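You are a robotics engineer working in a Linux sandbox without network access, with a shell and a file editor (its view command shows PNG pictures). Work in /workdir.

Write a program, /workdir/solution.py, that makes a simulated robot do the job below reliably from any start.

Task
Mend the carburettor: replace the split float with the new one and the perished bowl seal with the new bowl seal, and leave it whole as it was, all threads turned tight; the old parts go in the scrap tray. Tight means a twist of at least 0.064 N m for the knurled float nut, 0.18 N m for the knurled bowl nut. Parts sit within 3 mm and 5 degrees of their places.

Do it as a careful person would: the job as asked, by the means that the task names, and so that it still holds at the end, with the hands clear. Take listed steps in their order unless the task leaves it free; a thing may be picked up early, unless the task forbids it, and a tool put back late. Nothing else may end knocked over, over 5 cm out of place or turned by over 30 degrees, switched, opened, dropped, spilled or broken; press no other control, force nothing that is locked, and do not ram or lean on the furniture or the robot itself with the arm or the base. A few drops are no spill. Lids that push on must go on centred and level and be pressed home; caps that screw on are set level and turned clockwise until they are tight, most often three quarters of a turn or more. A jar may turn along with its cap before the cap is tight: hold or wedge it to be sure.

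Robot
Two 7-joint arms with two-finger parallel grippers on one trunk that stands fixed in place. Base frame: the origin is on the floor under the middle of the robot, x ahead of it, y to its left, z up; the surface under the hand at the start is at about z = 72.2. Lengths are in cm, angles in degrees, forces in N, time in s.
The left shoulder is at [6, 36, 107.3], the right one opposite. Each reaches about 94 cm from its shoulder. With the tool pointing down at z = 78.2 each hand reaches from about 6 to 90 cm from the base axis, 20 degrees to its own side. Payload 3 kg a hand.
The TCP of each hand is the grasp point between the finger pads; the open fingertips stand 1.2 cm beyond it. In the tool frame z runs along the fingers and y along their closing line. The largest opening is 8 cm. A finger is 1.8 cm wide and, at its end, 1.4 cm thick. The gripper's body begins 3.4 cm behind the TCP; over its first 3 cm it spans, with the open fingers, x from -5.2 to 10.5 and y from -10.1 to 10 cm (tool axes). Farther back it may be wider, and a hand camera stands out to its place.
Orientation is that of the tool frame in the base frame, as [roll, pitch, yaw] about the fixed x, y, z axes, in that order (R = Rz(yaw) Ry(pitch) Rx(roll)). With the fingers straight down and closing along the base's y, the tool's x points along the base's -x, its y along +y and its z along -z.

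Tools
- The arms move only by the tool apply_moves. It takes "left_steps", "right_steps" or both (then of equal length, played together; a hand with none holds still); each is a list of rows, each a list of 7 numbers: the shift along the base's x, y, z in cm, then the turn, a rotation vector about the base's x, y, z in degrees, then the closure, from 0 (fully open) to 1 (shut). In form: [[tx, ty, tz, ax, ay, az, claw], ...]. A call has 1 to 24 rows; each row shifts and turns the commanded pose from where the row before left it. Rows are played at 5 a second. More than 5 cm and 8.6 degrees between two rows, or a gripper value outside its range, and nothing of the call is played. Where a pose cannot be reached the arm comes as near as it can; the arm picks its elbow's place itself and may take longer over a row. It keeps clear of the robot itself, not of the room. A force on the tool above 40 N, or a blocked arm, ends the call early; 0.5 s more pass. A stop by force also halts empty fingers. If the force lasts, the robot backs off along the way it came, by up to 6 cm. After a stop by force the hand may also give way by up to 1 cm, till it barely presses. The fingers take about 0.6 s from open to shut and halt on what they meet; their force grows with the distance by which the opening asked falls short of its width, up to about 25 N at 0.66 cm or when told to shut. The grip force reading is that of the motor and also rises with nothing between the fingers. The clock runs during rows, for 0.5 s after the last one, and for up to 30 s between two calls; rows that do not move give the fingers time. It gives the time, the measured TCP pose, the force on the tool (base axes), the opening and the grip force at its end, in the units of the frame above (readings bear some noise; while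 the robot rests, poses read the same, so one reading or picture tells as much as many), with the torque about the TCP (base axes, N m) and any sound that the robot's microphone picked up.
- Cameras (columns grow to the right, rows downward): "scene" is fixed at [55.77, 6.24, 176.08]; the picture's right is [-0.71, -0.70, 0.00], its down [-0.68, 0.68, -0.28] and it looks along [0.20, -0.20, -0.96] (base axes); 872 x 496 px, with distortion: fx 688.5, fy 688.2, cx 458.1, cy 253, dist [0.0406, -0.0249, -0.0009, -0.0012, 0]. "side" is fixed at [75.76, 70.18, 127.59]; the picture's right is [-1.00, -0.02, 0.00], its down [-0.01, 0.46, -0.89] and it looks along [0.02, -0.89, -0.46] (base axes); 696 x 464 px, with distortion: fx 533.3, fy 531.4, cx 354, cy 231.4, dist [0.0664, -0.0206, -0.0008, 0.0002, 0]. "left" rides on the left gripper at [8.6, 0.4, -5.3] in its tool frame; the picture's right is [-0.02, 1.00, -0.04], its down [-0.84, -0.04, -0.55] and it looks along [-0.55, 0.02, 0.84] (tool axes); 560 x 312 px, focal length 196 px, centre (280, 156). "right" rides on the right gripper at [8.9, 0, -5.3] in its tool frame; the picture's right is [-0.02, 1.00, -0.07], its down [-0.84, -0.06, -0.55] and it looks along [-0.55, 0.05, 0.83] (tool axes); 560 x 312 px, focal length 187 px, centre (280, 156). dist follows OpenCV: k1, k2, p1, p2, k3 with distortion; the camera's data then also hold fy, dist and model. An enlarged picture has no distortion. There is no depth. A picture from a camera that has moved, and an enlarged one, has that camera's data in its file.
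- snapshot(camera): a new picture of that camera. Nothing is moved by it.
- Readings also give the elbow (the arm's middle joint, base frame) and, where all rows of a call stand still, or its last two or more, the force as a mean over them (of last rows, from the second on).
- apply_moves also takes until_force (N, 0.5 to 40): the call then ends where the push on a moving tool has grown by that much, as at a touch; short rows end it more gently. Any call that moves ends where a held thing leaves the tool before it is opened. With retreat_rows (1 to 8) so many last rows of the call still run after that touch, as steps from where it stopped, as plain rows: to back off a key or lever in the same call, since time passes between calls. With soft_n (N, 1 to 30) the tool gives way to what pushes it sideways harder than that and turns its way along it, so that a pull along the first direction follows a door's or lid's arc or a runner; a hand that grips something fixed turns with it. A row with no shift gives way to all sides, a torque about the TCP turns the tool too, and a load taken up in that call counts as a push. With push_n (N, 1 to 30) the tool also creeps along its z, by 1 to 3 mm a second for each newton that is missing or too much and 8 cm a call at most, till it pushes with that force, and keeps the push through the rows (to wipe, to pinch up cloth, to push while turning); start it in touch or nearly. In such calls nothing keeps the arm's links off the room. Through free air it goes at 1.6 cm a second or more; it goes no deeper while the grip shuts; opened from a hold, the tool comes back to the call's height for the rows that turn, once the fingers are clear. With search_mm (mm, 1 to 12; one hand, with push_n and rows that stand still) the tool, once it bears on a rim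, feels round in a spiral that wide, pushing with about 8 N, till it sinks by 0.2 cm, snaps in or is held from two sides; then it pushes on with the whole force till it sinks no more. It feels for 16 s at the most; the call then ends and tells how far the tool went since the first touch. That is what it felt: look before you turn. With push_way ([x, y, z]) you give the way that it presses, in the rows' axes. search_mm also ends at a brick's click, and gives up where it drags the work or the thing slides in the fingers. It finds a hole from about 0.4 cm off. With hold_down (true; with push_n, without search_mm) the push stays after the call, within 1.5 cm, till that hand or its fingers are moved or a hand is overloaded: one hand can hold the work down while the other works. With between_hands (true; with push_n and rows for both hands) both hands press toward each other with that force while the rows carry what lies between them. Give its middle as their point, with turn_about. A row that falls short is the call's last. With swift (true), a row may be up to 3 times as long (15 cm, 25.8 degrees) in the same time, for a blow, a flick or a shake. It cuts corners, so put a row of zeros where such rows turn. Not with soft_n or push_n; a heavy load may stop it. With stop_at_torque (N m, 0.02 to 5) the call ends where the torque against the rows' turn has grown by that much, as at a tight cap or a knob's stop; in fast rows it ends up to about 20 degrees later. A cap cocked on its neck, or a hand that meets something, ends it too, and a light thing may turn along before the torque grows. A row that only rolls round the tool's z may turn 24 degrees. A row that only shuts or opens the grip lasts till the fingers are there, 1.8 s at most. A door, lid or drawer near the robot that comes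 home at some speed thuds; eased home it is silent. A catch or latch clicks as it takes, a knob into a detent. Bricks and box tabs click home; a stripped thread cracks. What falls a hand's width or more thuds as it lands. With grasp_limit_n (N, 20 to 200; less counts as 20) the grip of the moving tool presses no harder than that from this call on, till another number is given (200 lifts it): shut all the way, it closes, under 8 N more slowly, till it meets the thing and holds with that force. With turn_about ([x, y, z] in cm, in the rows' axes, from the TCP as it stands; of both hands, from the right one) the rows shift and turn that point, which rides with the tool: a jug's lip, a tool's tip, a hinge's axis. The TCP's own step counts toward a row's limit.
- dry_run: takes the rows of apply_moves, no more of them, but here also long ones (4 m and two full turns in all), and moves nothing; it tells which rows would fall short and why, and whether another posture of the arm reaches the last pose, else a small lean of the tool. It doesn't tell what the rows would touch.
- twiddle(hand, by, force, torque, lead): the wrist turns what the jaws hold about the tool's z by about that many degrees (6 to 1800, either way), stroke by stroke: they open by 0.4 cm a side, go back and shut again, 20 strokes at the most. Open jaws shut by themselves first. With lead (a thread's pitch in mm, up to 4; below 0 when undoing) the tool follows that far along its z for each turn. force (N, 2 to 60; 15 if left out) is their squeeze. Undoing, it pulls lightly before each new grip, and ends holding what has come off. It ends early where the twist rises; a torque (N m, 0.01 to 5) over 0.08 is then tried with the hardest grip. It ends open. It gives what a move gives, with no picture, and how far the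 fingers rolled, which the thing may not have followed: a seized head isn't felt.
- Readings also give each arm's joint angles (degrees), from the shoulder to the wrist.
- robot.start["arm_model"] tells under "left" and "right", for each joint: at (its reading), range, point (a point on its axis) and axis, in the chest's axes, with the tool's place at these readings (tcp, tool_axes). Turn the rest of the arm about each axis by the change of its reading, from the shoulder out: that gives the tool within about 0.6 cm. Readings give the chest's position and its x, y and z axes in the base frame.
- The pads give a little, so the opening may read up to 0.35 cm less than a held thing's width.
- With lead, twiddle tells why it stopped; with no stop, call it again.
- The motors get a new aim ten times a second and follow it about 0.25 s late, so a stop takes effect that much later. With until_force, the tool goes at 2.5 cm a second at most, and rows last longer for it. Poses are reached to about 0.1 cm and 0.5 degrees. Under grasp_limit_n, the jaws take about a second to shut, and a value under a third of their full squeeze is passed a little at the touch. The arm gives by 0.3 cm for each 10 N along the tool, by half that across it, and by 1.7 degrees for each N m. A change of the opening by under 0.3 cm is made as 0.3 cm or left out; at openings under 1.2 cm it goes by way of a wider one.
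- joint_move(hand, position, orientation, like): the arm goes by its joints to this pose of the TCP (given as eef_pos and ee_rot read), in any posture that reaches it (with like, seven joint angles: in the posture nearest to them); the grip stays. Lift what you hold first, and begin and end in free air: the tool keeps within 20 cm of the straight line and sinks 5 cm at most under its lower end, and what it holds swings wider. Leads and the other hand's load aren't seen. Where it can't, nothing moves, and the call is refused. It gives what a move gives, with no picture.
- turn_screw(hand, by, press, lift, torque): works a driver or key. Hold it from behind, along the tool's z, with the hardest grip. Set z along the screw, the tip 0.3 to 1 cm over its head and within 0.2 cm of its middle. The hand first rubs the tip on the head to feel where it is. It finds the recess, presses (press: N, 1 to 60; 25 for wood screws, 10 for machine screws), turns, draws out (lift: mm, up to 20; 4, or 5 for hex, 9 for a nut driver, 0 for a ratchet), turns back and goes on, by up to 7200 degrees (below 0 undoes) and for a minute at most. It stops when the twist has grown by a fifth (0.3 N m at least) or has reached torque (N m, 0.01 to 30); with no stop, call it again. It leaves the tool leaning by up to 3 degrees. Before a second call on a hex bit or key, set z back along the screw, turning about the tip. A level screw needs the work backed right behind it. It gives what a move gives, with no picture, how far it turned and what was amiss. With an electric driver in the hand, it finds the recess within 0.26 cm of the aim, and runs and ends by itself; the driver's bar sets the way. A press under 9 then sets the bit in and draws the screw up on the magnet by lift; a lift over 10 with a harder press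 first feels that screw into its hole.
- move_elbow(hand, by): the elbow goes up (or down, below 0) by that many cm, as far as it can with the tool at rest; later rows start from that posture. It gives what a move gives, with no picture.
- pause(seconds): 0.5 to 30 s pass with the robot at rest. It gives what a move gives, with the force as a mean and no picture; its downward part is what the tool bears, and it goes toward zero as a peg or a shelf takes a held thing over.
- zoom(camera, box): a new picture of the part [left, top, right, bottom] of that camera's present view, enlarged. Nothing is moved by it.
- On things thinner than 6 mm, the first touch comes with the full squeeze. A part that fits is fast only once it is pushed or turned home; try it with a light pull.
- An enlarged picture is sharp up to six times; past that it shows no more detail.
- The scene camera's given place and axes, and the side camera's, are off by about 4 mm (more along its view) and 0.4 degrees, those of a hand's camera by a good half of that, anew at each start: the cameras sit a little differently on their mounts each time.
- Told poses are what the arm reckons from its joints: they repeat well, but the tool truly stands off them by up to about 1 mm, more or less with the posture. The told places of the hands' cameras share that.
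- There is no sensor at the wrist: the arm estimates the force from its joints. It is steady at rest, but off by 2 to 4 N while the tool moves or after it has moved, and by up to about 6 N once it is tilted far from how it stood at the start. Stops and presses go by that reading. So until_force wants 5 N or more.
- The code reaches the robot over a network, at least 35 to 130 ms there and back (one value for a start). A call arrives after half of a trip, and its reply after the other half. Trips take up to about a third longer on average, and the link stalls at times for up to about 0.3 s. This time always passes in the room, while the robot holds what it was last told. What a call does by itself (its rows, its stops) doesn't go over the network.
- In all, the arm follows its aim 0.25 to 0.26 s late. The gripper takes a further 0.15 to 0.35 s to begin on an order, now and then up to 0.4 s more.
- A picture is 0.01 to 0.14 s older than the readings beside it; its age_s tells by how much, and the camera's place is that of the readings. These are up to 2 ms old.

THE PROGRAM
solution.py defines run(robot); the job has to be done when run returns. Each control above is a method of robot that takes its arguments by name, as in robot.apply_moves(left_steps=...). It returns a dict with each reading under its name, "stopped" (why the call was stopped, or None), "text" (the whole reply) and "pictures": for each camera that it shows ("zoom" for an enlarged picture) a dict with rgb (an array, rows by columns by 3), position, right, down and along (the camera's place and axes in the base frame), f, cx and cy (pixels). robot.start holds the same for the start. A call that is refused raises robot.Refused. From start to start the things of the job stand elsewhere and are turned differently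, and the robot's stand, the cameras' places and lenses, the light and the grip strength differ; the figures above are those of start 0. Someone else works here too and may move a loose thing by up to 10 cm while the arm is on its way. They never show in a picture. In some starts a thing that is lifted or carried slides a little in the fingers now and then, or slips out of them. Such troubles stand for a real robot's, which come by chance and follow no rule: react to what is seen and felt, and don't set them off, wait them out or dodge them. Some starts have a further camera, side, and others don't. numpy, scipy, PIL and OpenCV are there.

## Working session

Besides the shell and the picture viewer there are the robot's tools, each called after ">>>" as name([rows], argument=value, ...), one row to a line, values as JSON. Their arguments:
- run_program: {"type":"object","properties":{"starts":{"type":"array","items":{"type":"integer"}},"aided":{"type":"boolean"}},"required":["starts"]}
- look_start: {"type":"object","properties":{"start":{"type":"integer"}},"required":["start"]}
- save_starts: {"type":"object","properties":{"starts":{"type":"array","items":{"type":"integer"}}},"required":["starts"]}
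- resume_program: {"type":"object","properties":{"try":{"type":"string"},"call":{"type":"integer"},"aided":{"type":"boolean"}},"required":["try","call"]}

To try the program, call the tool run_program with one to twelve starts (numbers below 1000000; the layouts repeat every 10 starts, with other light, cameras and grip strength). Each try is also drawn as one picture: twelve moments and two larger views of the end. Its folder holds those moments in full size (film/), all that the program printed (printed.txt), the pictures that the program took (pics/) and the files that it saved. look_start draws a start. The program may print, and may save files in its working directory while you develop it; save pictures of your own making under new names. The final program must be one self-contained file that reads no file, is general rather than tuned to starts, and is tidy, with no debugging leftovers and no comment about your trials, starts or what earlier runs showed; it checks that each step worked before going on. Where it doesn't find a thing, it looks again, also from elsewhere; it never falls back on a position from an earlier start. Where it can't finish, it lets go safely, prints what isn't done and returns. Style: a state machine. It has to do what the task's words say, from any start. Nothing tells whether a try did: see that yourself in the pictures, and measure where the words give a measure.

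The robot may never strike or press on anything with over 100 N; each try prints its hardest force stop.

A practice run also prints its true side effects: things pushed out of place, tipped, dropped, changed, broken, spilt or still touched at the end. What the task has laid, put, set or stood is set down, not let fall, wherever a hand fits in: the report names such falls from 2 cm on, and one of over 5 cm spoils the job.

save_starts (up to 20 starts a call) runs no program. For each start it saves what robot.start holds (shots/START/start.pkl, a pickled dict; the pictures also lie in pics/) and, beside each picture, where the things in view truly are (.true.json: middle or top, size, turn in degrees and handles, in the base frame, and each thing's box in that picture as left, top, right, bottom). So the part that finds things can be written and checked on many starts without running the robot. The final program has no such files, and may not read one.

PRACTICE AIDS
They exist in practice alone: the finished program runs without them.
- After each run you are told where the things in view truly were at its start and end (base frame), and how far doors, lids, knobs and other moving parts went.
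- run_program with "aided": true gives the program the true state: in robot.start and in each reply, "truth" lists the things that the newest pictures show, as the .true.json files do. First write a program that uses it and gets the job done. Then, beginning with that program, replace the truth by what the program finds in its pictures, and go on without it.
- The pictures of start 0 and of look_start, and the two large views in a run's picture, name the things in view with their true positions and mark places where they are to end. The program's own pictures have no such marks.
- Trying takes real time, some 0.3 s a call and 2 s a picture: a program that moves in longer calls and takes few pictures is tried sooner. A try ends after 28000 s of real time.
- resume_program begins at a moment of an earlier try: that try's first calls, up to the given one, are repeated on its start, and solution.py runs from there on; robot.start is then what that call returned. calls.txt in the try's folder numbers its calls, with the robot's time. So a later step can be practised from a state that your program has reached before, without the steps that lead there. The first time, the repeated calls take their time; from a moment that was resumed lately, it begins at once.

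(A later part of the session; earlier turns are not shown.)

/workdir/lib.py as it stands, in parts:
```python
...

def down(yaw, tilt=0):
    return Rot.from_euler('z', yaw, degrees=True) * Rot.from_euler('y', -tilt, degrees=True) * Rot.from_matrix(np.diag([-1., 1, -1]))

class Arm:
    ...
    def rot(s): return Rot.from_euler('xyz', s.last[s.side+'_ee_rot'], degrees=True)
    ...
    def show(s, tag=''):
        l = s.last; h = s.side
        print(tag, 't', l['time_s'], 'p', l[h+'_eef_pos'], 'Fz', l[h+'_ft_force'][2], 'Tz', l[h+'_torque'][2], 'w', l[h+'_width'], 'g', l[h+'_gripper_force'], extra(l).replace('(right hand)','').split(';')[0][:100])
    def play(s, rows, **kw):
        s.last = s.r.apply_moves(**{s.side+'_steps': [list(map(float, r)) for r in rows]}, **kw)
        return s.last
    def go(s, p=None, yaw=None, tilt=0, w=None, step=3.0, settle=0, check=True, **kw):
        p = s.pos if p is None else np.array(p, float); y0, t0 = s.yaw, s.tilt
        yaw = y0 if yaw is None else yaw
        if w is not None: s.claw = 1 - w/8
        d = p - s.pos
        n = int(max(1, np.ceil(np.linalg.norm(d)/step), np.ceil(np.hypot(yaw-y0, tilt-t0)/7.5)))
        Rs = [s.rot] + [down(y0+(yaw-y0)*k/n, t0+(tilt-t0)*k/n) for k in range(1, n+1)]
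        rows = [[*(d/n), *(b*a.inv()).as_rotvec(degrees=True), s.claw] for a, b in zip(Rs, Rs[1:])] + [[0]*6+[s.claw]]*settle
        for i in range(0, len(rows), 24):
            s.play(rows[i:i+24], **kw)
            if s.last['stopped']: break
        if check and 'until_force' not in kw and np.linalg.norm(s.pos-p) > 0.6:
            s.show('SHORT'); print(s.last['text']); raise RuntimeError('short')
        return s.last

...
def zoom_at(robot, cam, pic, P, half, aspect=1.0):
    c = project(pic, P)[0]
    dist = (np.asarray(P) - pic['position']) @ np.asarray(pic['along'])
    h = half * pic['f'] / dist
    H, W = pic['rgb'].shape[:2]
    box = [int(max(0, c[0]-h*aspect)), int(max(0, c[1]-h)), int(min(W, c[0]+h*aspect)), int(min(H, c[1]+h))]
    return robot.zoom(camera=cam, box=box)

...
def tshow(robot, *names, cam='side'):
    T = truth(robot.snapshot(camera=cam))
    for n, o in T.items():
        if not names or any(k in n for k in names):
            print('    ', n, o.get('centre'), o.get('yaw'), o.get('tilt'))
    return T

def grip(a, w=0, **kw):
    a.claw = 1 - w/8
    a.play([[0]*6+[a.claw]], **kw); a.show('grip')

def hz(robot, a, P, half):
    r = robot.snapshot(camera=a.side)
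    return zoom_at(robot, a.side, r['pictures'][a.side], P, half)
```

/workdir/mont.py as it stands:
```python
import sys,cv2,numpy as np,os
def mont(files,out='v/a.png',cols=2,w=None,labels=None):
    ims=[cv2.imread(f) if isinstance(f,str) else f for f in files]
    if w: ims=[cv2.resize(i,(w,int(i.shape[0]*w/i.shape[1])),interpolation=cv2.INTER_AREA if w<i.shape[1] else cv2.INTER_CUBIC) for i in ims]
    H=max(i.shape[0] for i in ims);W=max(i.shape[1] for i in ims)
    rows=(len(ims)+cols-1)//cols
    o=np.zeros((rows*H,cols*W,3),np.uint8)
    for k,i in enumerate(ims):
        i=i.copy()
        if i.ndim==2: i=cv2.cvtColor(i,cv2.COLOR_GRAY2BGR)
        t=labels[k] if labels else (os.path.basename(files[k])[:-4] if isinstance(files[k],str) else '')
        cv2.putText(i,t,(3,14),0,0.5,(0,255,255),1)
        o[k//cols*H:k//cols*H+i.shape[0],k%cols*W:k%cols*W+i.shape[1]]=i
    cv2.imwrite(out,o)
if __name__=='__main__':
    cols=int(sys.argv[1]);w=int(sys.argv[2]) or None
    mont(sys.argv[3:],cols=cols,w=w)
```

View /workdir/v/a.png

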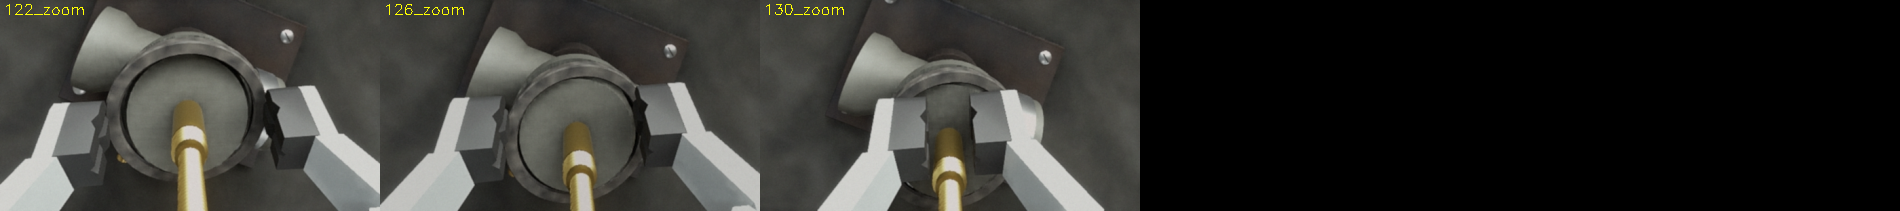

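```bash
cd /workdir && cat > e10.py <<'EOF'
def run(robot):
    r = robot.snapshot(camera='side'); P = r['pictures']
    P.update(robot.snapshot(camera='scene')['pictures'])
    a = Arm(robot, 'right')
    c = np.array([71.2, -14.66, 0]); Y, TL = 165, -33
    R = down(Y, TL); off = -R.apply([0.2, 0, 0.6])
    grip(a, 6.5)
    a.go(c+off+[0,0,78.6], Y, TL)
    grip(a, 0); tshow(robot, 'perished', cam='right')
    u = np.array([np.cos(np.radians(-15)), np.sin(np.radians(-15)), 0])
    a.go(c+off+[0,0,79.9], Y, TL, step=0.3); a.show(); tshow(robot, 'perished', cam='right')
    a.go(c+off+[0,0,79.8]+u*1.6, Y, TL, step=0.3); a.show(); tshow(robot, 'perished', cam='right')
    a.go(c+off+[0,0,79.6]+u*1.7, Y, TL, step=0.3); a.show(); tshow(robot, 'perished', cam='right')
    zoom_at(robot, 'side', P['side'], c+[1,0,79.5], 3.5)
    grip(a, 6.5); tshow(robot, 'perished', cam='right')
    a.go(c+off+[0,0,83], Y, TL); 
    hz(robot, a, c+[1,0,79], 3.5); tshow(robot, 'perished', cam='right')
    a.go(c+off+[0,0,87], Y, TL); 
    a.go(c+[0,0,86], 75, 0); 
    hz(robot, a, c+[1,0,79], 3.5);
    zoom_at(robot, 'side', P['side'], c+[1,0,79.5], 3.5)
    a.go(c+[0,0,81.5], 75, 0); 
    hz(robot, a, c+[1,0,79], 3.5);
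    a.go(c+[0,0,86], 75, 0); 
EOF
cat lib.py e10.py > solution.py
```

```text
(no output)
```

>>> resume_program(try="008_start0", call=93, aided=true)

```text
start 0: the program crashed; ended at 524 s after 12 calls; force stops 1, the hardest at 63 N; side effects: carb old seal is still touched; picture: runs/014_start0/film.png
truly, at the start (base frame, cm): new bowl seal middle [72.4, -37.3, 72.4], turned -91.0 degrees; new float middle [78.5, -31.0, 73.0], turned -96.0 degrees; float bowl middle [71.2, -14.6, 80.7], turned -105.0 degrees; knurled bowl nut middle [71.2, -14.6, 83.9], turned 50.0 degrees; perished bowl seal middle [71.2, -14.6, 78.6], turned -105.0 degrees; carb scrap top [88.2, 11.3, 72.6], turned -113.0 degrees
truly, at the end (base frame, cm): new bowl seal middle [72.4, -37.3, 72.4], turned -91.0 degrees; new float middle [78.5, -31.0, 73.0], turned -96.0 degrees; float bowl middle [62.1, -36.1, 74.1], turned -104.0 degrees; fibre washer middle [60.0, -17.9, 72.4], turned -106.0 degrees; knurled float nut middle [60.0, -11.0, 72.7], turned 75.0 degrees; knurled bowl nut middle [60.1, -26.0, 73.0], turned -136.0 degrees; split float middle [60.2, -3.0, 73.0], turned -105.0 degrees; perished bowl seal middle [71.7, -14.6, 79.4], turned -99.0 degrees; carb scrap top [88.2, 11.3, 72.6], turned -113.0 degrees; scrap tray middle [88.2, 11.3, 73.3], turned -113.0 degrees; leaflet middle [104.8, -11.9, 85.1], turned -111.0 degrees
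grip t 516.6 p [70.72, -14.68, 79.06] Fz 1.3 Tz -0.08 w 6.53 g 0.0 
grip t 519.7 p [70.64, -14.5, 79.11] Fz 3.5 Tz 0.13 w 5.25 g 24.7 
     perished bowl seal [71.2, -14.6, 78.6] -105.0 0
 t 521.1 p [70.66, -14.56, 80.09] Fz -3.4 Tz -0.17 w 5.25 g 24.5 
     perished bowl seal [71.2, -14.7, 79.5] -105.0 8
 t 523.0 p [71.83, -14.68, 80.44] Fz 1.1 Tz -0.03 w 5.2 g 24.2 stops so far: 1, the hardest at 63 N | stopped in row 6 : the force on the tool passed its limit at 
     perished bowl seal [71.7, -14.6, 79.4] -100.0 7
SHORT t 524.1 p [71.87, -14.64, 80.43] Fz 10.4 Tz 0.02 w 5.2 g 23.7 stops so far: 1, the hardest at 63 N
time_s: 524.1
left_eef_pos: [58.5, 16.7, 107.78]
left_ee_rot: [-180.0, 0.0, 179.9]
left_ft_force: [-0.5, 1.1, 0.7]
left_torque: [-0.11, -0.06, -0.21]
left_width: 8.0
left_gripper_force: 0.0
left_joint angles: [13.3, 1.8, 7.0, 115.3, -0.2, 62.9, 20.3]
left_elbow: [14.69, 32.91, 138.62]
right_eef_pos: [71.87, -14.64, 80.43]
right_ee_rot: [-179.7, -33.7, -14.8]
right_ft_force: [-18.6, 0.1, 10.4]
right_torque: [-0.09, -0.49, 0.02]
right_width: 5.2
right_gripper_force: 23.7
right_joint angles: [12.4, 42.2, 4.3, 102.9, -76.7, 19.0, -79.5]
right_elbow: [32.61, -29.5, 125.2]
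right joints allow a turn about the tool's z of: [300.0, -120.0]
chest position: [-0.07, 0.0, 107.29]
chest axes: [[1.0, 0.0, 0.0007], [0.0, 1.0, 0.0], [-0.0007, 0.0, 1.0]]
stops so far: 1, the hardest at 63 N
Traceback (most recent call last):
  File "solution.py", line 105, in run
    a.go(c+off+[0,0,79.6]+u*1.7, Y, TL, step=0.3); a.show(); tshow(robot, 'perished', cam='right')
    ~~~~^^^^^^^^^^^^^^^^^^^^^^^^^^^^^^^^^^^^^^^^^
  File "solution.py", line 59, in go
    s.show('SHORT'); print(s.last['text']); raise RuntimeError('short')
                                            ^^^^^^^^^^^^^^^^^^^^^^^^^^^
RuntimeError: short
```

```bash
cd /workdir; d=$(ls -d runs/* | tail -1);  python3 mont.py 3 560 $(ls $d/pics/*zoom.png | tail -5); tail -1 $d/calls.txt
```

```text
105 524.1 s apply_movesls: cannot access 'runs/014_start0/pics/*zoom.png': No such file or directory
Traceback (most recent call last):
  File "/workdir/mont.py", line 17, in <module>
    mont(sys.argv[3:],cols=cols,w=w)
    ~~~~^^^^^^^^^^^^^^^^^^^^^^^^^^^^
  File "/workdir/mont.py", line 5, in mont
    H=max(i.shape[0] for i in ims);W=max(i.shape[1] for i in ims)
ValueError: max() iterable argument is empty
```

View /workdir/v/a.png

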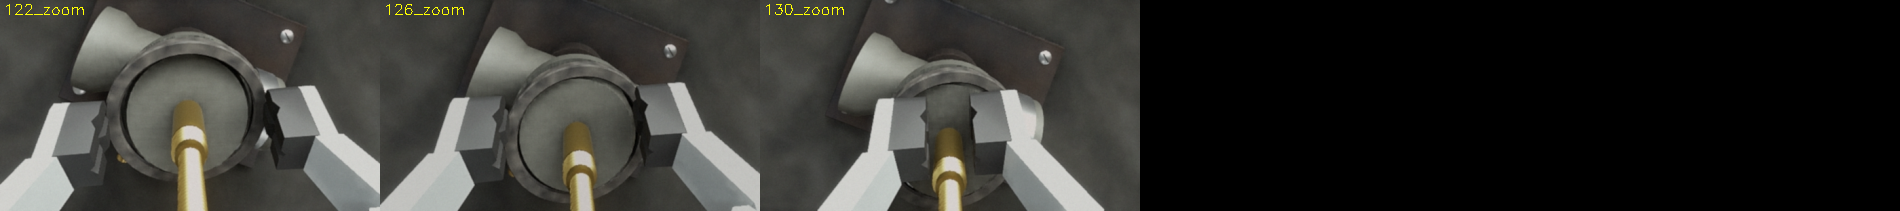

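```bash
cd /workdir && sed -i "s/s.show('SHORT'); print(s.last\['text'\]); raise/s.show('SHORT'); raise/" lib.py && python3 - <<'EOF'
s=open('e10.py').read()
i=s.index("    a.go(c+off+[0,0,79.9]"); j=s.index("    zoom_at(robot, 'side'")
s=s[:i]+'''    for z, d in ((80.7, 0), (80.7, 1.0), (80.0, 1.1), (79.9, 1.6), (79.6, 1.65)):
        a.go(c+off+[0,0,z]+u*d, Y, TL, step=0.3, until_force=10); a.show(); tshow(robot, 'perished', cam='right')
'''+s[j:]
open('e10.py','w').write(s)
EOF
cat lib.py e10.py > solution.py
```

```text
(no output)
```

>>> resume_program(try="008_start0", call=93, aided=true)

```text
start 0: the program ran to its end; ended at 536 s after 33 calls; force stops 0; side effects: none; picture: runs/015_start0/film.png
truly, at the start (base frame, cm): new bowl seal middle [72.4, -37.3, 72.4], turned -91.0 degrees; new float middle [78.5, -31.0, 73.0], turned -96.0 degrees; float bowl middle [71.2, -14.6, 80.7], turned -105.0 degrees; knurled bowl nut middle [71.2, -14.6, 83.9], turned 50.0 degrees; perished bowl seal middle [71.2, -14.6, 78.6], turned -105.0 degrees; carb scrap top [88.2, 11.3, 72.6], turned -113.0 degrees
truly, at the end (base frame, cm): new bowl seal middle [72.4, -37.3, 72.4], turned -91.0 degrees; new float middle [78.5, -31.0, 73.0], turned -96.0 degrees; float bowl middle [62.1, -36.1, 74.1], turned -104.0 degrees; fibre washer middle [60.0, -17.9, 72.4], turned -106.0 degrees; knurled float nut middle [60.0, -11.0, 72.7], turned 75.0 degrees; knurled bowl nut middle [60.1, -26.0, 73.0], turned -136.0 degrees; split float middle [60.2, -3.0, 73.0], turned -105.0 degrees; perished bowl seal middle [72.1, -14.9, 78.7], turned -107.0 degrees; carb scrap top [88.2, 11.3, 72.6], turned -113.0 degrees; leaflet middle [104.8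, -11.9, 85.1], turned -111.0 degrees; scrap tray middle [88.2, 11.3, 73.3], turned -113.0 degrees
grip t 516.6 p [70.72, -14.68, 79.06] Fz 1.5 Tz -0.07 w 6.53 g 0.0 
grip t 519.6 p [70.64, -14.48, 79.13] Fz 5.4 Tz 0.14 w 5.25 g 24.7 
     perished bowl seal [71.2, -14.6, 78.6] -105.0 0
 t 521.7 p [70.74, -14.62, 80.93] Fz -1.2 Tz -0.14 w 5.23 g 24.5 
     perished bowl seal [71.3, -14.7, 80.4] -105.0 4
 t 523.2 p [71.72, -14.75, 81.06] Fz 0.9 Tz -0.04 w 5.23 g 25.1 
     perished bowl seal [72.3, -14.9, 80.5] -105.0 4
 t 524.4 p [71.77, -14.78, 80.47] Fz 0.8 Tz 0.1 w 5.23 g 24.6 
     perished bowl seal [72.3, -14.9, 79.9] -105.0 4
 t 525.5 p [71.87, -14.89, 80.5] Fz 1.1 Tz 0.06 w 5.23 g 25.4 stopped in row 2 : the force on the tool changed by as much as was asked
     perished bowl seal [72.4, -15.0, 79.9] -105.0 4
 t 526.7 p [71.88, -14.88, 80.5] Fz 3.3 Tz -0.01 w 5.23 g 25.4 stopped in row 3 : the force on the tool changed by as much as was asked
     perished bowl seal [72.4, -15.0, 79.9] -105.0 4
grip t 528.4 p [71.87, -14.89, 80.5] Fz 1.0 Tz 0.0 w 6.53 g 0.1 
     perished bowl seal [72.1, -14.9, 78.7] -107.0 47
     perished bowl seal [72.1, -14.9, 78.7] -107.0 47
```

```bash
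cd /workdir; d=$(ls -d runs/* | tail -1); rm v/a.png; python3 mont.py 3 560 $(ls $d/pics/*zoom.png | tail -5); tail -1 $d/calls.txt
```

```text
126 535.8 s apply_moves
```

View /workdir/v/a.png

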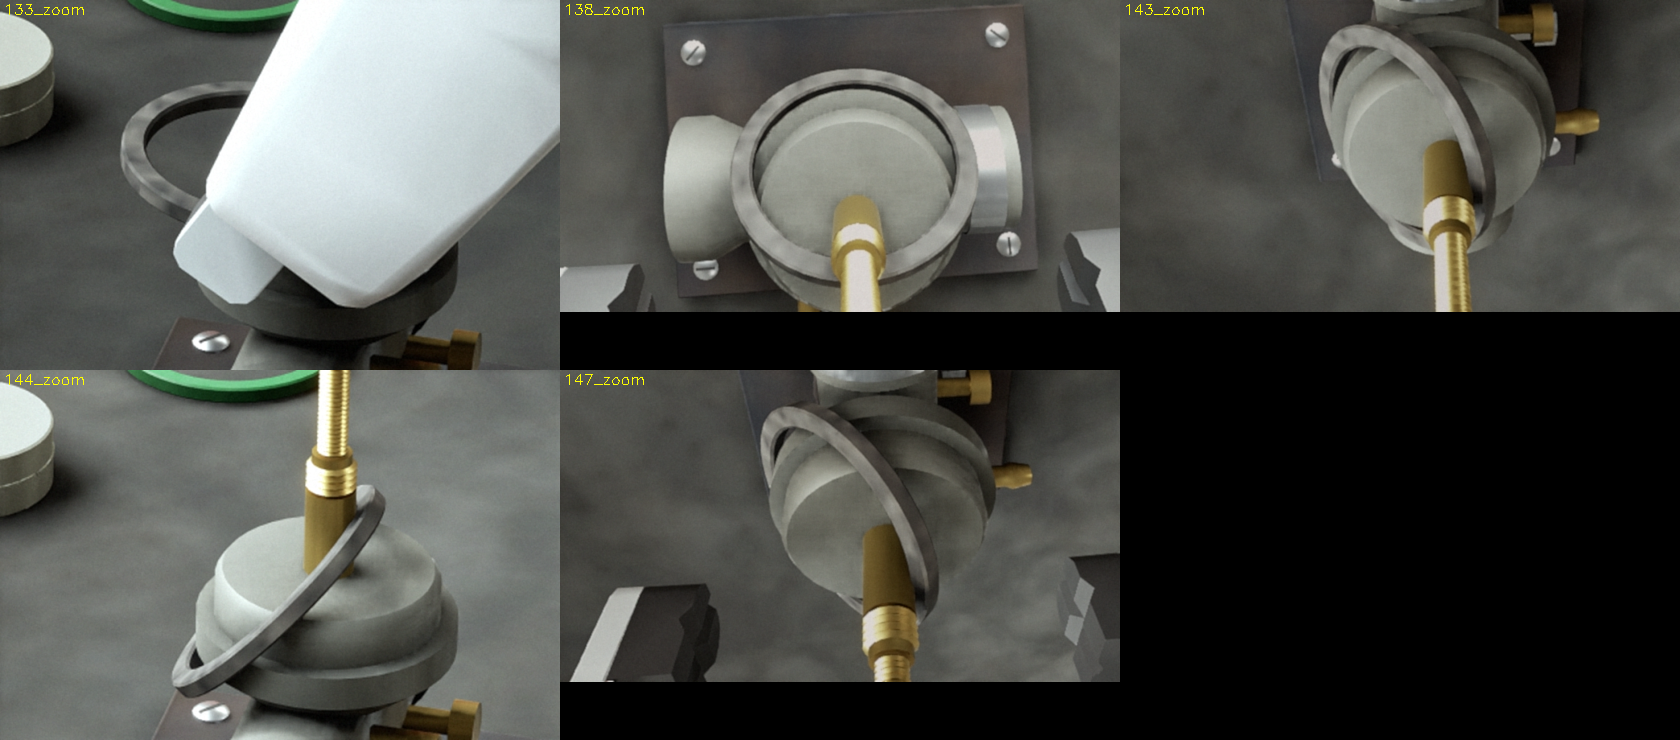

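```bash
cd /workdir && cat > e11.py <<'EOF'
def run(robot):
    r = robot.snapshot(camera='side'); P = r['pictures']
    a = Arm(robot, 'right')
    c = np.array([71.15, -14.70, 0]); Y, TL = 165+50, -33
    R = down(Y, TL); off = -R.apply([0.55, 0, -0.6])
    grip(a, 6.0)
    a.go(a.pos+[0,0,2.5], 190, TL)
    a.go(c+off+[0,0,82], Y, TL)
    a.go(c+off+[0,0,78.6], Y, TL, step=0.3, until_force=6); a.show()
    hz(robot, a, c+[0,0,79], 4.5)
    grip(a, 0); tshow(robot, 'perished', cam='right')
    hz(robot, a, c+[0,0,79], 4.5)
    a.go(c+off+[0,0,82], Y, TL, step=0.4); a.show(); tshow(robot, 'perished', cam='right')
    hz(robot, a, a.pos, 4.5)
    a.play([[0,0,4,0,0,0,1]]*2+[[0,0,0,0,0,0,1]]*3); a.show(); tshow(robot, 'perished', cam='right')
    hz(robot, a, a.pos, 4.5)
    zoom_at(robot, 'side', P['side'], a.pos, 4.5)
EOF
cat lib.py e11.py > solution.py
```

```text
(no output)
```

>>> resume_program(try="008_start0", call=93, aided=true)

```text
start 0: the program ran to its end; ended at 528 s after 21 calls; force stops 0; side effects: carb old seal is still touched; picture: runs/016_start0/film.png
truly, at the start (base frame, cm): new bowl seal middle [72.4, -37.3, 72.4], turned -91.0 degrees; new float middle [78.5, -31.0, 73.0], turned -96.0 degrees; float bowl middle [71.2, -14.6, 80.7], turned -105.0 degrees; knurled bowl nut middle [71.2, -14.6, 83.9], turned 50.0 degrees; perished bowl seal middle [71.2, -14.6, 78.6], turned -105.0 degrees; carb scrap top [88.2, 11.3, 72.6], turned -113.0 degrees
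truly, at the end (base frame, cm): new bowl seal middle [72.4, -37.3, 72.4], turned -91.0 degrees; new float middle [78.5, -31.0, 73.0], turned -96.0 degrees; float bowl middle [62.1, -36.1, 74.1], turned -104.0 degrees; fibre washer middle [60.0, -17.9, 72.4], turned -106.0 degrees; knurled float nut middle [60.0, -11.0, 72.7], turned 75.0 degrees; knurled bowl nut middle [60.1, -26.0, 73.0], turned -136.0 degrees; split float middle [60.2, -3.0, 73.0], turned -105.0 degrees; perished bowl seal middle [71.0, -14.9, 88.6], turned -101.0 degrees; carb scrap top [88.2, 11.3, 72.6], turned -113.0 degrees; leaflet middle [104.8, -11.9, 85.1], turned -111.0 degrees; scrap tray middle [88.2, 11.3, 73.3], turned -113.0 degrees
grip t 516.7 p [70.72, -14.68, 79.06] Fz 1.4 Tz -0.08 w 6.02 g 0.0 
 t 521.9 p [71.06, -14.78, 77.98] Fz 3.0 Tz 0.02 w 6.05 g 0.4 
grip t 523.5 p [71.07, -14.58, 77.98] Fz 4.0 Tz -0.38 w 5.18 g 24.5 
     perished bowl seal [71.1, -14.6, 78.6] -105.0 0
 t 526.0 p [71.05, -14.97, 81.16] Fz 0.3 Tz -0.21 w 5.17 g 24.6 
     perished bowl seal [71.1, -14.9, 81.7] -102.0 5
 t 527.7 p [71.02, -14.95, 89.14] Fz 1.1 Tz -0.12 w 2.27 g 25.1 
     perished bowl seal [71.0, -14.9, 88.6] -101.0 11
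```

```bash
cd /workdir; d=$(ls -d runs/* | tail -1); rm v/a.png; python3 mont.py 5 380 $(ls $d/pics/*zoom.png | tail -5); tail -1 $d/calls.txt
```

```text
114 527.9 s zoom
```

View /workdir/v/a.png

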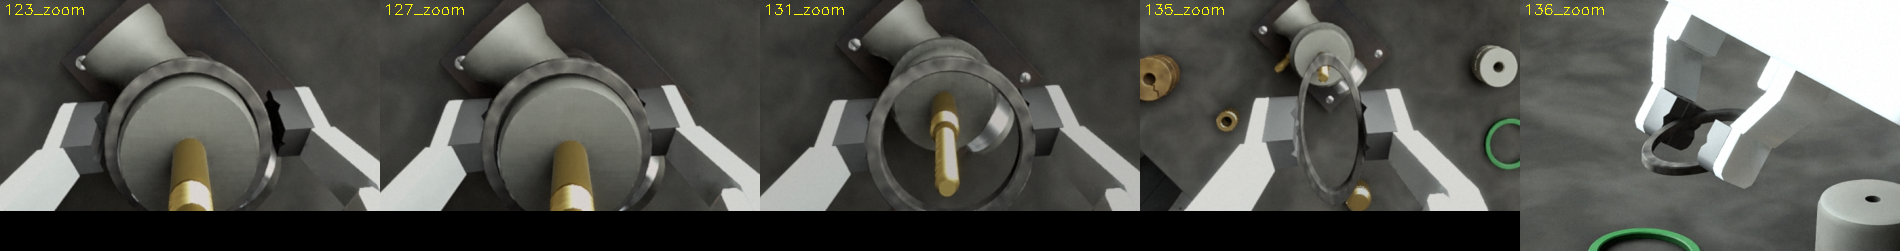

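```bash
cd /workdir && cat > e12.py <<'EOF'
def run(robot):
    r = robot.snapshot(camera='side'); P = r['pictures']
    a = Arm(robot, 'right')
    c = np.array([71.17, -14.64, 0]); Y, TL = 165+50, -33
    a.go([70, 0, 89], Y, TL); a.go([70, 0, 75], Y, TL); a.go([70, 0, 73], Y, TL, step=0.2, until_force=5); a.show(); tshow(robot, 'perished', cam='right')
    grip(a, 6.5); tshow(robot, 'perished', cam='right')
    a.go([70, 0, 90], Y, TL)
    s = np.array([72.4, -37.3, 0])
    a.go(s+[0,0,90], 180); a.go(s+[0,0,75]); a.go(s+[0,0,73], step=0.2, until_force=5); a.show(); a.go(s+[0,0,73.5]); a.show()
    grip(a, 0); a.go(s+[0,0,88]); tshow(robot, 'new bowl', cam='right'); a.show()
    hz(robot, a, a.pos-[0,0,1], 4.5)
    a.go(c+[0,0,88]); a.go(c+[0,0,86]); a.show();tshow(robot, 'new bowl', cam='right'); hz(robot, a, a.pos-[0,0,1], 4.5)
    a.go(c+[0,0,83], step=0.3, until_force=6); a.show();tshow(robot, 'new bowl', cam='right'); hz(robot, a, a.pos-[0,0,1], 4.5)
    a.go(c+[0,0,80.7], step=0.3, until_force=6); a.show();tshow(robot, 'new bowl', cam='right'); hz(robot, a, a.pos-[0,0,1], 4.5)
    for w in (3, 4, 6.5):
        grip(a, w); tshow(robot, 'new bowl', cam='right'); hz(robot, a, a.pos-[0,0,1], 4.5)
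    a.go(c+[0,0,87]); tshow(robot, 'new bowl', cam='right'); hz(robot, a, c+[0,0,79], 3.5)
    zoom_at(robot, 'side', P['side'], c+[0,0,79], 3)
EOF
cat lib.py e12.py > solution.py
```

```text
(no output)
```

>>> resume_program(try="016_start0", call=114, aided=true)

```text
start 0: the program ran to its end; ended at 561 s after 48 calls; force stops 0; side effects: none; picture: runs/017_start0/film.png
truly, at the start (base frame, cm): new bowl seal middle [72.4, -37.3, 72.4], turned -91.0 degrees; new float middle [78.5, -31.0, 73.0], turned -96.0 degrees; float bowl middle [71.2, -14.6, 80.7], turned -105.0 degrees; knurled bowl nut middle [71.2, -14.6, 83.9], turned 50.0 degrees; perished bowl seal middle [71.2, -14.6, 78.6], turned -105.0 degrees; carb scrap top [88.2, 11.3, 72.6], turned -113.0 degrees
truly, at the end (base frame, cm): new bowl seal middle [70.1, -14.7, 78.7], turned -85.0 degrees; new float middle [78.5, -31.0, 73.0], turned -96.0 degrees; float bowl middle [62.1, -36.1, 74.1], turned -104.0 degrees; fibre washer middle [60.0, -17.9, 72.4], turned -106.0 degrees; knurled float nut middle [60.0, -11.0, 72.7], turned 75.0 degrees; knurled bowl nut middle [60.1, -26.0, 73.0], turned -136.0 degrees; split float middle [60.2, -3.0, 73.0], turned -105.0 degrees; perished bowl seal middle [70.0, -0.2, 72.4], turned -100.0 degrees; carb scrap top [88.2, 11.3, 72.6], turned -113.0 degrees; leaflet middle [104.8, -11.9, 85.1], turned -111.0 degrees; scrap tray middle [88.2, 11.3, 73.3], turned -113.0 degrees
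 t 533.7 p [69.98, 0.1, 74.45] Fz 0.9 Tz -0.08 w 2.27 g 24.8 stopped in row 5 : the force on the tool changed by as much as was asked
     perished bowl seal [70.0, 0.1, 73.9] -101.0 10
grip t 535.3 p [69.96, 0.03, 74.48] Fz 0.3 Tz -0.21 w 6.48 g 0.2 
     perished bowl seal [70.0, -0.2, 72.4] -100.0 0
 t 545.0 p [72.4, -37.22, 73.42] Fz 0.9 Tz -0.03 w 6.48 g 0.0 stopped in row 11 : the force on the tool changed by as much as was asked
 t 545.7 p [72.46, -37.36, 73.49] Fz 0.7 Tz -0.18 w 6.48 g 0.1 
grip t 547.3 p [72.38, -37.32, 73.44] Fz -0.5 Tz -0.18 w 2.34 g 24.9 
     new bowl seal [72.5, -37.4, 87.0] -91.0 0
 t 548.8 p [72.36, -37.37, 88.06] Fz 0.7 Tz 0.03 w 2.34 g 24.8 
 t 551.9 p [71.17, -14.63, 86.1] Fz 1.6 Tz -0.13 w 2.34 g 25.0 
     new bowl seal [71.3, -14.6, 85.0] -91.0 0
 t 554.1 p [71.2, -14.65, 84.69] Fz 1.5 Tz -0.01 w 0.51 g 25.5 stopped in row 7 : the held thing left the tool
     new bowl seal [69.9, -14.9, 78.8] -80.0 35
 t 555.3 p [71.2, -14.65, 84.69] Fz 1.3 Tz -0.04 w 0.51 g 25.0 stopped in row 2 : the force on the tool changed by as much as was asked
     new bowl seal [70.1, -14.7, 78.7] -85.0 43
grip t 557.0 p [71.2, -14.65, 84.69] Fz 1.4 Tz 0.01 w 3.01 g 0.1 
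     new bowl seal [70.1, -14.7, 78.7] -85.0 43
grip t 558.3 p [71.2, -14.65, 84.69] Fz 1.5 Tz 0.01 w 4.02 g 0.1 
     new bowl seal [70.1, -14.7, 78.7] -85.0 43
grip t 559.6 p [71.2, -14.65, 84.69] Fz 1.5 Tz 0.0 w 6.51 g 0.1 
     new bowl seal [70.1, -14.7, 78.7] -85.0 43
     new bowl seal [70.1, -14.7, 78.7] -85.0 43
```

```bash
cd /workdir; d=$(ls -d runs/* | tail -1); rm v/a.png; python3 mont.py 5 380 $(ls $d/pics/*zoom.png | tail -10); tail -42 $d/calls.txt | grep -v -e snap -e zoom | tr '\n' ';'
```

```text
121 535.3 s apply_moves;123 537.1 s apply_moves;124 540.4 s apply_moves;125 542.1 s apply_moves;126 545.0 s apply_moves;127 545.7 s apply_moves;128 547.3 s apply_moves;129 548.8 s apply_moves;133 551.1 s apply_moves;134 551.9 s apply_moves;138 554.1 s apply_moves;142 555.3 s apply_moves;146 557.0 s apply_moves;150 558.3 s apply_moves;154 559.6 s apply_moves;158 560.6 s apply_moves;
```

View /workdir/v/a.png

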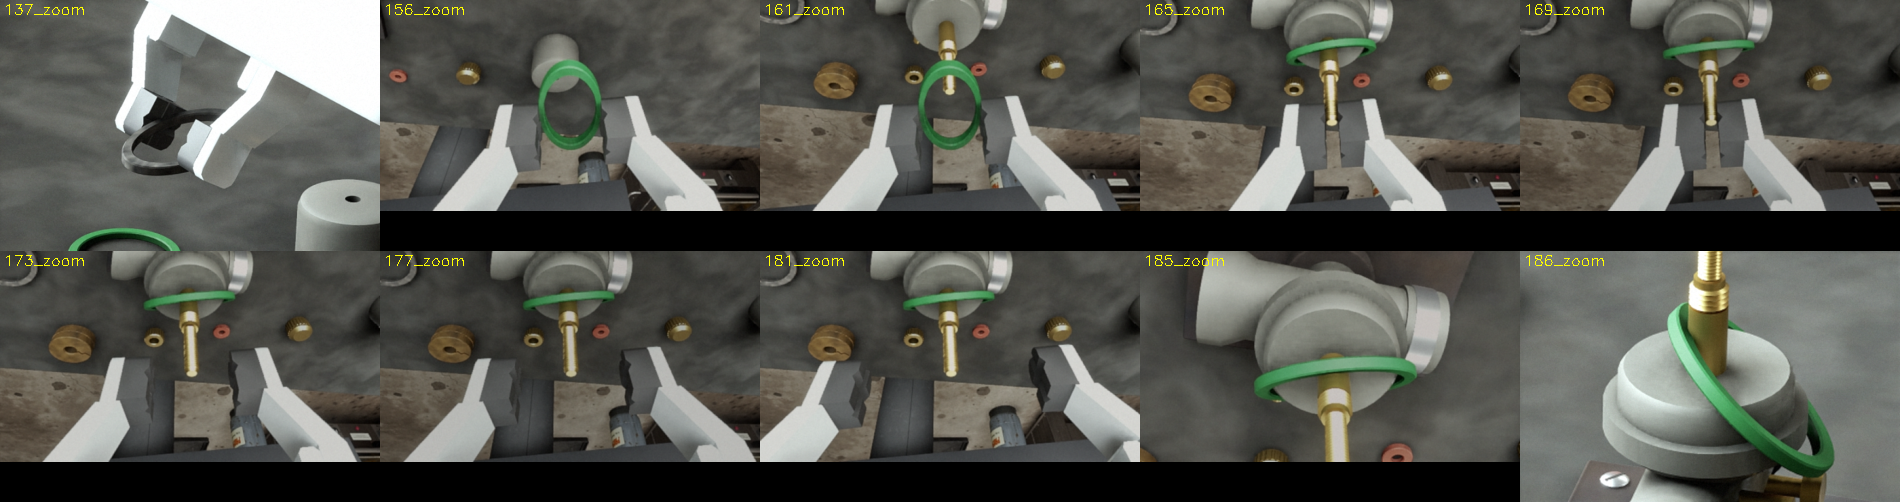

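```bash
cd /workdir && python3 - <<'EOF'
s=open('lib.py').read()
s=s.replace("""def down(yaw, tilt=0):
    return Rot.from_euler('z', yaw, degrees=True) * Rot.from_euler('y', -tilt, degrees=True) *""","""def down(yaw, tilt=0, roll=0):
    return Rot.from_euler('ZYX', [yaw, -tilt, roll], degrees=True) *""")
s=s.replace("def go(s, p=None, yaw=None, tilt=0, w=None,","def go(s, p=None, yaw=None, tilt=0, roll=0, w=None,")
s=s.replace("y0, t0 = s.yaw, s.tilt\n","y0, t0 = s.yaw, s.tilt; r0 = (s.rot*down(0).inv()).as_euler('ZYX', degrees=True)[2]\n")
s=s.replace("np.hypot(yaw-y0, tilt-t0)","np.linalg.norm([yaw-y0, tilt-t0, roll-r0])").replace("t0+(tilt-t0)*k/n)","t0+(tilt-t0)*k/n, r0+(roll-r0)*k/n)")
open('lib.py','w').write(s)
EOF
cat > e13.py <<'EOF'
def run(robot):
    r = robot.snapshot(camera='side'); P = r['pictures']
    a = Arm(robot, 'right')
    c = np.array([71.17, -14.64, 0])
    s = np.array([72.4, -37.3, 0]); Y = 90
    # tool y points to -x at yaw 90; grip the wall on the +y side
    g = down(Y).apply([0, 2.38, 0])
    a.go(s+g+[0,0,80], 180, w=2.0); a.go(s+g+[0,0,80], Y); a.go(s+g+[0,0,75]); a.go(s+g+[0,0,73.5], step=0.3, until_force=5); a.show()
    grip(a, 0); a.go(s+g+[0,0,88]); tshow(robot, 'new bowl', cam='right'); a.show()
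    hz(robot, a, a.pos-g-[0,0,1], 4)
    RL = -13
    R = down(Y, 0, RL); print(R.as_matrix()[:,2]); off = -R.apply([0, -2.38, 1.05])
    a.go(c+off+[0,0,87], Y, 0, RL); a.go(c+off+[0,0,85], Y, 0, RL); a.show();tshow(robot, 'new bowl', cam='right'); hz(robot, a, a.pos-off, 4)
    for z in (82, 80.8, 79.9):
        a.go(c+off+[0,0,z], Y, 0, RL, step=0.25, until_force=6); a.show();tshow(robot, 'new bowl', cam='right'); hz(robot, a, a.pos-off, 4)
    zoom_at(robot, 'side', P['side'], c+[0,0,81], 4)
    grip(a, 0.9); tshow(robot, 'new bowl', cam='right'); hz(robot, a, a.pos-off, 4)
    a.go(c+off+[0,0,86], Y, 0, RL, step=0.5); tshow(robot, 'new bowl', cam='right'); hz(robot, a, c+[0,0,79], 3.5)
    zoom_at(robot, 'side', P['side'], c+[0,0,79], 3)
EOF
cat lib.py e13.py > solution.py
```

```text
(no output)
```

>>> resume_program(try="017_start0", call=125, aided=true)

```text
start 0: the program ran to its end; ended at 568 s after 38 calls; force stops 0; side effects: none; picture: runs/018_start0/film.png
truly, at the start (base frame, cm): new bowl seal middle [72.4, -37.3, 72.4], turned -91.0 degrees; new float middle [78.5, -31.0, 73.0], turned -96.0 degrees; float bowl middle [71.2, -14.6, 80.7], turned -105.0 degrees; knurled bowl nut middle [71.2, -14.6, 83.9], turned 50.0 degrees; perished bowl seal middle [71.2, -14.6, 78.6], turned -105.0 degrees; carb scrap top [88.2, 11.3, 72.6], turned -113.0 degrees
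truly, at the end (base frame, cm): new bowl seal middle [71.2, -14.6, 79.0], turned -91.0 degrees; new float middle [78.5, -31.0, 73.0], turned -96.0 degrees; float bowl middle [62.1, -36.1, 74.1], turned -104.0 degrees; fibre washer middle [60.0, -17.9, 72.4], turned -106.0 degrees; knurled float nut middle [60.0, -11.0, 72.7], turned 75.0 degrees; knurled bowl nut middle [60.1, -26.0, 73.0], turned -136.0 degrees; split float middle [60.2, -3.0, 73.0], turned -105.0 degrees; perished bowl seal middle [70.0, -0.2, 72.4], turned -100.0 degrees; carb scrap top [88.2, 11.3, 72.6], turned -113.0 degrees; scrap tray middle [88.2, 11.3, 73.3], turned -113.0 degrees; leaflet middle [104.8, -11.9, 85.1], turned -111.0 degrees
 t 550.3 p [69.96, -37.3, 73.43] Fz 2.1 Tz 0.23 w 2.03 g 0.0 
grip t 551.5 p [69.98, -37.26, 73.44] Fz 1.1 Tz 0.18 w 0.51 g 24.9 
     new bowl seal [72.4, -37.3, 87.0] -91.0 0
 t 553.0 p [70.04, -37.36, 88.02] Fz -0.5 Tz -0.04 w 0.51 g 25.3 
[ 2.24951054e-01 -2.77555756e-17 -9.74370065e-01]
 t 556.1 p [68.57, -14.67, 85.43] Fz 0.9 Tz 0.24 w 0.51 g 25.1 
     new bowl seal [71.1, -14.6, 85.0] -91.0 14
 t 559.2 p [68.62, -14.66, 82.42] Fz 1.3 Tz 0.17 w 0.51 g 24.7 
     new bowl seal [71.2, -14.6, 81.9] -91.0 13
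 t 560.9 p [68.63, -14.67, 81.26] Fz 2.1 Tz 0.07 w 0.51 g 25.2 
     new bowl seal [71.2, -14.6, 80.8] -91.0 13
 t 562.4 p [68.6, -14.54, 80.43] Fz 3.9 Tz 0.03 w 0.51 g 24.9 
     new bowl seal [71.1, -14.5, 80.0] -91.0 13
grip t 564.0 p [68.61, -14.64, 80.44] Fz 1.4 Tz -0.05 w 0.78 g 0.1 
     new bowl seal [71.2, -14.6, 79.0] -91.0 1
     new bowl seal [71.2, -14.6, 79.0] -91.0 1
```

```bash
cd /workdir; d=$(ls -d runs/* | tail -1); rm v/a.png; python3 mont.py 5 380 $(ls $d/pics/*zoom.png | tail -9); tail -32 $d/calls.txt | grep -v -e snap -e zoom | tr '\n' ';'
```

```text
132 551.5 s apply_moves;133 553.0 s apply_moves;137 555.4 s apply_moves;138 556.1 s apply_moves;142 559.2 s apply_moves;146 560.9 s apply_moves;150 562.4 s apply_moves;155 564.0 s apply_moves;159 567.3 s apply_moves;
```

View /workdir/v/a.png

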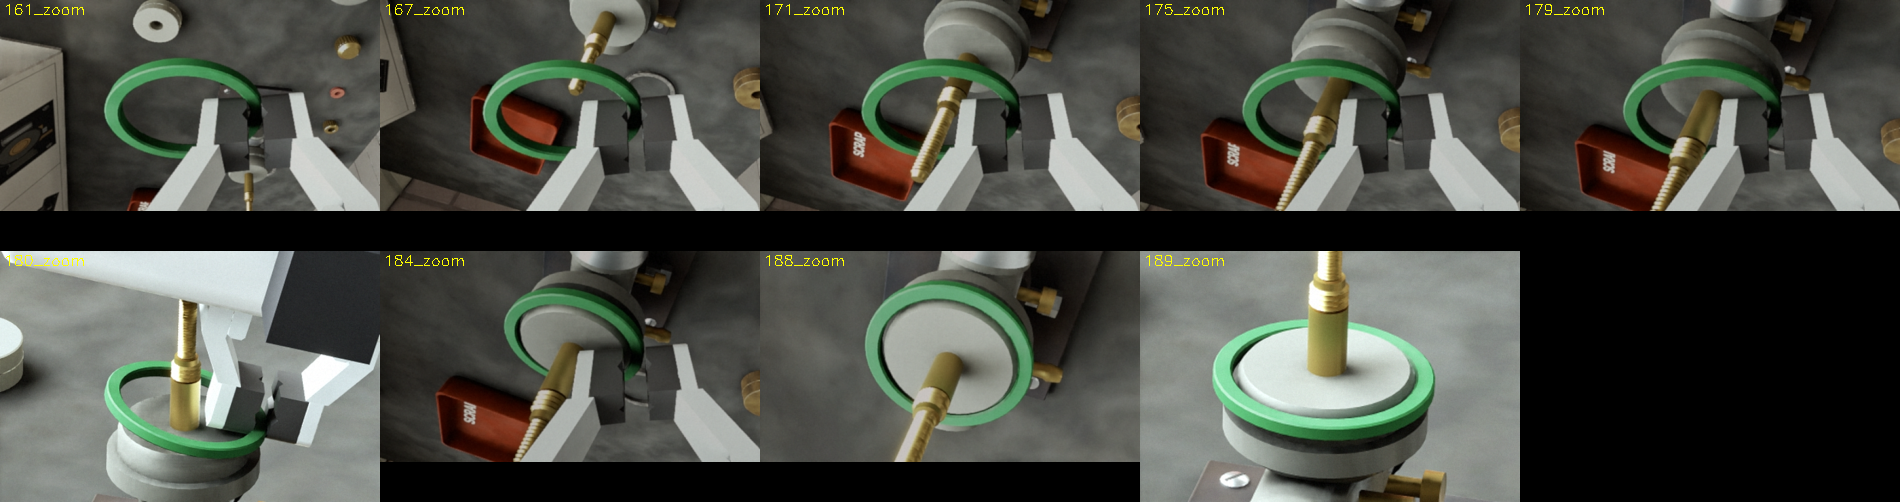

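```bash
cd /workdir && cat >> lib.py <<'EOF'

def roll(a, deg, rate=24, pre=(), post=(), **kw):
    n = int(np.ceil(abs(deg)/rate)); z = a.rot.as_matrix()[:, 2]
    rows = [[0]*6+[c] for c in pre]
    if pre: a.claw = pre[-1]
    rows += [[0,0,0,*(np.array([0,0,-1.])*deg/n), a.claw]]*n + [[0]*6+[c] for c in post]
    a.play(rows, **kw)
    if post: a.claw = post[-1]
EOF
cat > e14.py <<'EOF'
def run(robot):
    r = robot.snapshot(camera='side'); P = r['pictures']
    a = Arm(robot, 'right')
    c = np.array([71.17, -14.64, 0]); tz = 72.2
    Y, TL = 20, 25
    R = down(Y, TL); off = -R.apply([0.7, 0, 1.2])
    a.go(c+off+[0,0,86], Y, TL, w=4.55); a.go(c+off+[0,0,80.3], Y, TL, step=0.5, until_force=6); a.show()
    a.go(c+off+[0,0,79.6], Y, TL, step=0.2, until_force=6); a.show()
    a.go(c+off+[0,0,78.0], Y, TL, step=0.1, until_force=8); a.show(); print((a.pos-off)[2]); tshow(robot, 'new bowl', cam='right')
    a.go(c+off+[0,0,77.8], Y, TL, step=0.1, until_force=22); a.show(); print((a.pos-off)[2]); tshow(robot, 'new bowl', cam='right')
    zoom_at(robot, 'side', P['side'], c+[0,0,81], 4); hz(robot, a, c+[0,0,79], 3.5)
    a.go(c+off+[0,0,87], Y, TL)
    s = np.array([78.5, -31.0, 0])
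    a.go(s+[0,0,88], 0, w=6); a.go(s+[0,0,76]); a.go(s+[0,0,73.8]); grip(a, 0); a.go(s+[0,0,88])
    a.go(c+[0,0,88], 0); a.go(c+[0,0,86.5]); a.go(c+[0,0,84], step=0.4, until_force=6); a.show(); tshow(robot, 'new float', cam='right')
    a.go(c+[0,0,80.5], step=0.3, until_force=6); a.show(); tshow(robot, 'new float', cam='right')
    grip(a, 5); tshow(robot, 'new float', cam='right'); a.go(c+[0,0,88])
    s = np.array([60, -11.0, 0])
    a.go(s+[0,0,88], 0, w=3.5); a.go(s+[0,0,76]); a.go(s+[0,0,73.55]); grip(a, 0); a.go(s+[0,0,88])
    a.go(c+[0,0,88], 200); a.go(c+[0,0,86.5]); a.go(c+[0,0,84], step=0.4, until_force=6); a.show(); tshow(robot, 'float nut', cam='right')
    a.go(c+[0,0,82], step=0.15, until_force=6); a.show(); tshow(robot, 'float nut', cam='right')
    hz(robot, a, c+[0,0,82], 3)
    roll(a, 288, push_n=5); a.show('roll'); tshow(robot, 'float nut', cam='right')
    a.go(a.pos+[0,0,0.5], step=0.1, until_force=6); a.show('pull'); tshow(robot, 'float nut', cam='right')
EOF
cat lib.py e14.py > solution.py
```

```text
(no output)
```

>>> resume_program(try="018_start0", call=159, aided=true)

```text
start 0: the program crashed; ended at 583 s after 13 calls; force stops 0; side effects: none; picture: runs/019_start0/film.png
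truly, at the start (base frame, cm): new bowl seal middle [72.4, -37.3, 72.4], turned -91.0 degrees; new float middle [78.5, -31.0, 73.0], turned -96.0 degrees; float bowl middle [71.2, -14.6, 80.7], turned -105.0 degrees; knurled bowl nut middle [71.2, -14.6, 83.9], turned 50.0 degrees; perished bowl seal middle [71.2, -14.6, 78.6], turned -105.0 degrees; carb scrap top [88.2, 11.3, 72.6], turned -113.0 degrees
truly, at the end (base frame, cm): new bowl seal middle [71.2, -14.6, 78.7], turned -91.0 degrees; new float middle [78.5, -31.0, 73.0], turned -96.0 degrees; float bowl middle [62.1, -36.1, 74.1], turned -104.0 degrees; fibre washer middle [60.0, -17.9, 72.4], turned -106.0 degrees; knurled float nut middle [60.0, -11.0, 72.7], turned 75.0 degrees; knurled bowl nut middle [60.1, -26.0, 73.0], turned -136.0 degrees; split float middle [60.2, -3.0, 73.0], turned -105.0 degrees; perished bowl seal middle [70.0, -0.2, 72.4], turned -100.0 degrees; carb scrap top [88.2, 11.3, 72.6], turned -113.0 degrees; leaflet middle [104.8, -11.9, 85.1], turned -111.0 degrees; scrap tray middle [88.2, 11.3, 73.3], turned -113.0 degrees
 t 574.1 p [71.31, -14.51, 81.67] Fz 1.4 Tz 0.09 w 4.51 g 0.1 
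 t 575.5 p [71.23, -14.59, 80.98] Fz 1.8 Tz 0.17 w 4.51 g 0.0 
 t 577.9 p [71.23, -14.6, 80.61] Fz 2.2 Tz 0.15 w 4.51 g 0.1 stopped in row 9 : the force on the tool changed by as much as was asked
79.22659787233754
     new bowl seal [71.3, -14.6, 79.0] -91.0 2
 t 581.5 p [71.28, -14.59, 80.35] Fz 22.3 Tz 0.17 w 4.51 g 0.0 
78.96659787233753
     new bowl seal [71.3, -14.6, 78.7] -91.0 3
SHORT t 582.8 p [71.2, -14.63, 87.05] Fz 0.4 Tz -0.11 w 4.51 g 0.1 
Traceback (most recent call last):
  File "solution.py", line 112, in run
    a.go(c+off+[0,0,87], Y, TL)
    ~~~~^^^^^^^^^^^^^^^^^^^^^^^
  File "solution.py", line 59, in go
    s.show('SHORT'); raise RuntimeError('short')
                     ^^^^^^^^^^^^^^^^^^^^^^^^^^^
RuntimeError: short
```

```bash
cd /workdir; d=$(ls -d runs/* | tail -1); rm v/a.png; python3 mont.py 3 400 $(ls $d/pics/*zoom.png | tail -3); tail -22 $d/calls.txt | grep -v -e snap -e zoom | tr '\n' ';'
```

```text
155 564.0 s apply_moves;159 567.3 s apply_moves;161 568.4 s pause;162 571.2 s apply_moves;163 574.1 s apply_moves;164 575.5 s apply_moves;165 577.9 s apply_moves;167 581.5 s apply_moves;172 582.8 s apply_moves;
```

View /workdir/v/a.png

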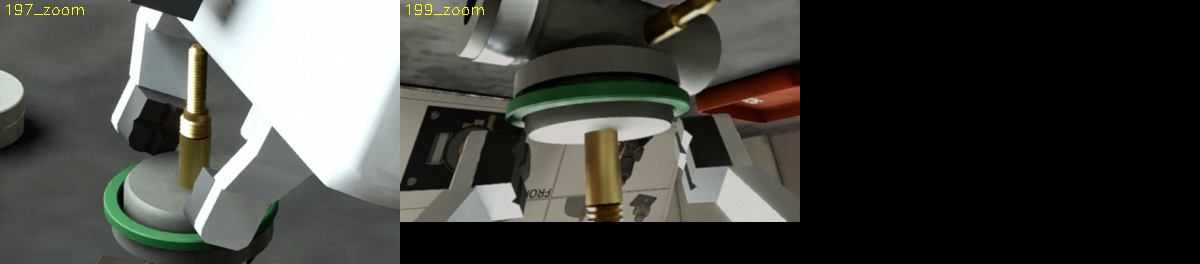

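```bash
cd /workdir && python3 - <<'EOF'
s=open('e14.py').read()
i=s.index("    a.go(c+off+[0,0,86], Y, TL, w=4.55)"); j=s.index("    s = np.array([78.5")
s=s[:i]+'''    for f in (15, 22, 29):
        a.play([[0]*6+[a.claw]]*8, push_n=f, push_way=[0,0,-1]); a.show(); print((a.pos-off)[2]); tshow(robot, 'new bowl', cam='right')
    hz(robot, a, c+[0,0,79], 3.5)
    a.go(c+off+[0,0,81], Y, TL, check=False); a.show(); tshow(robot, 'new bowl', cam='right'); a.go(c+off+[0,0,87], Y, TL)
'''+s[j:]
open('e14.py','w').write(s)
EOF
cat lib.py e14.py > solution.py
```

```text
(no output)
```

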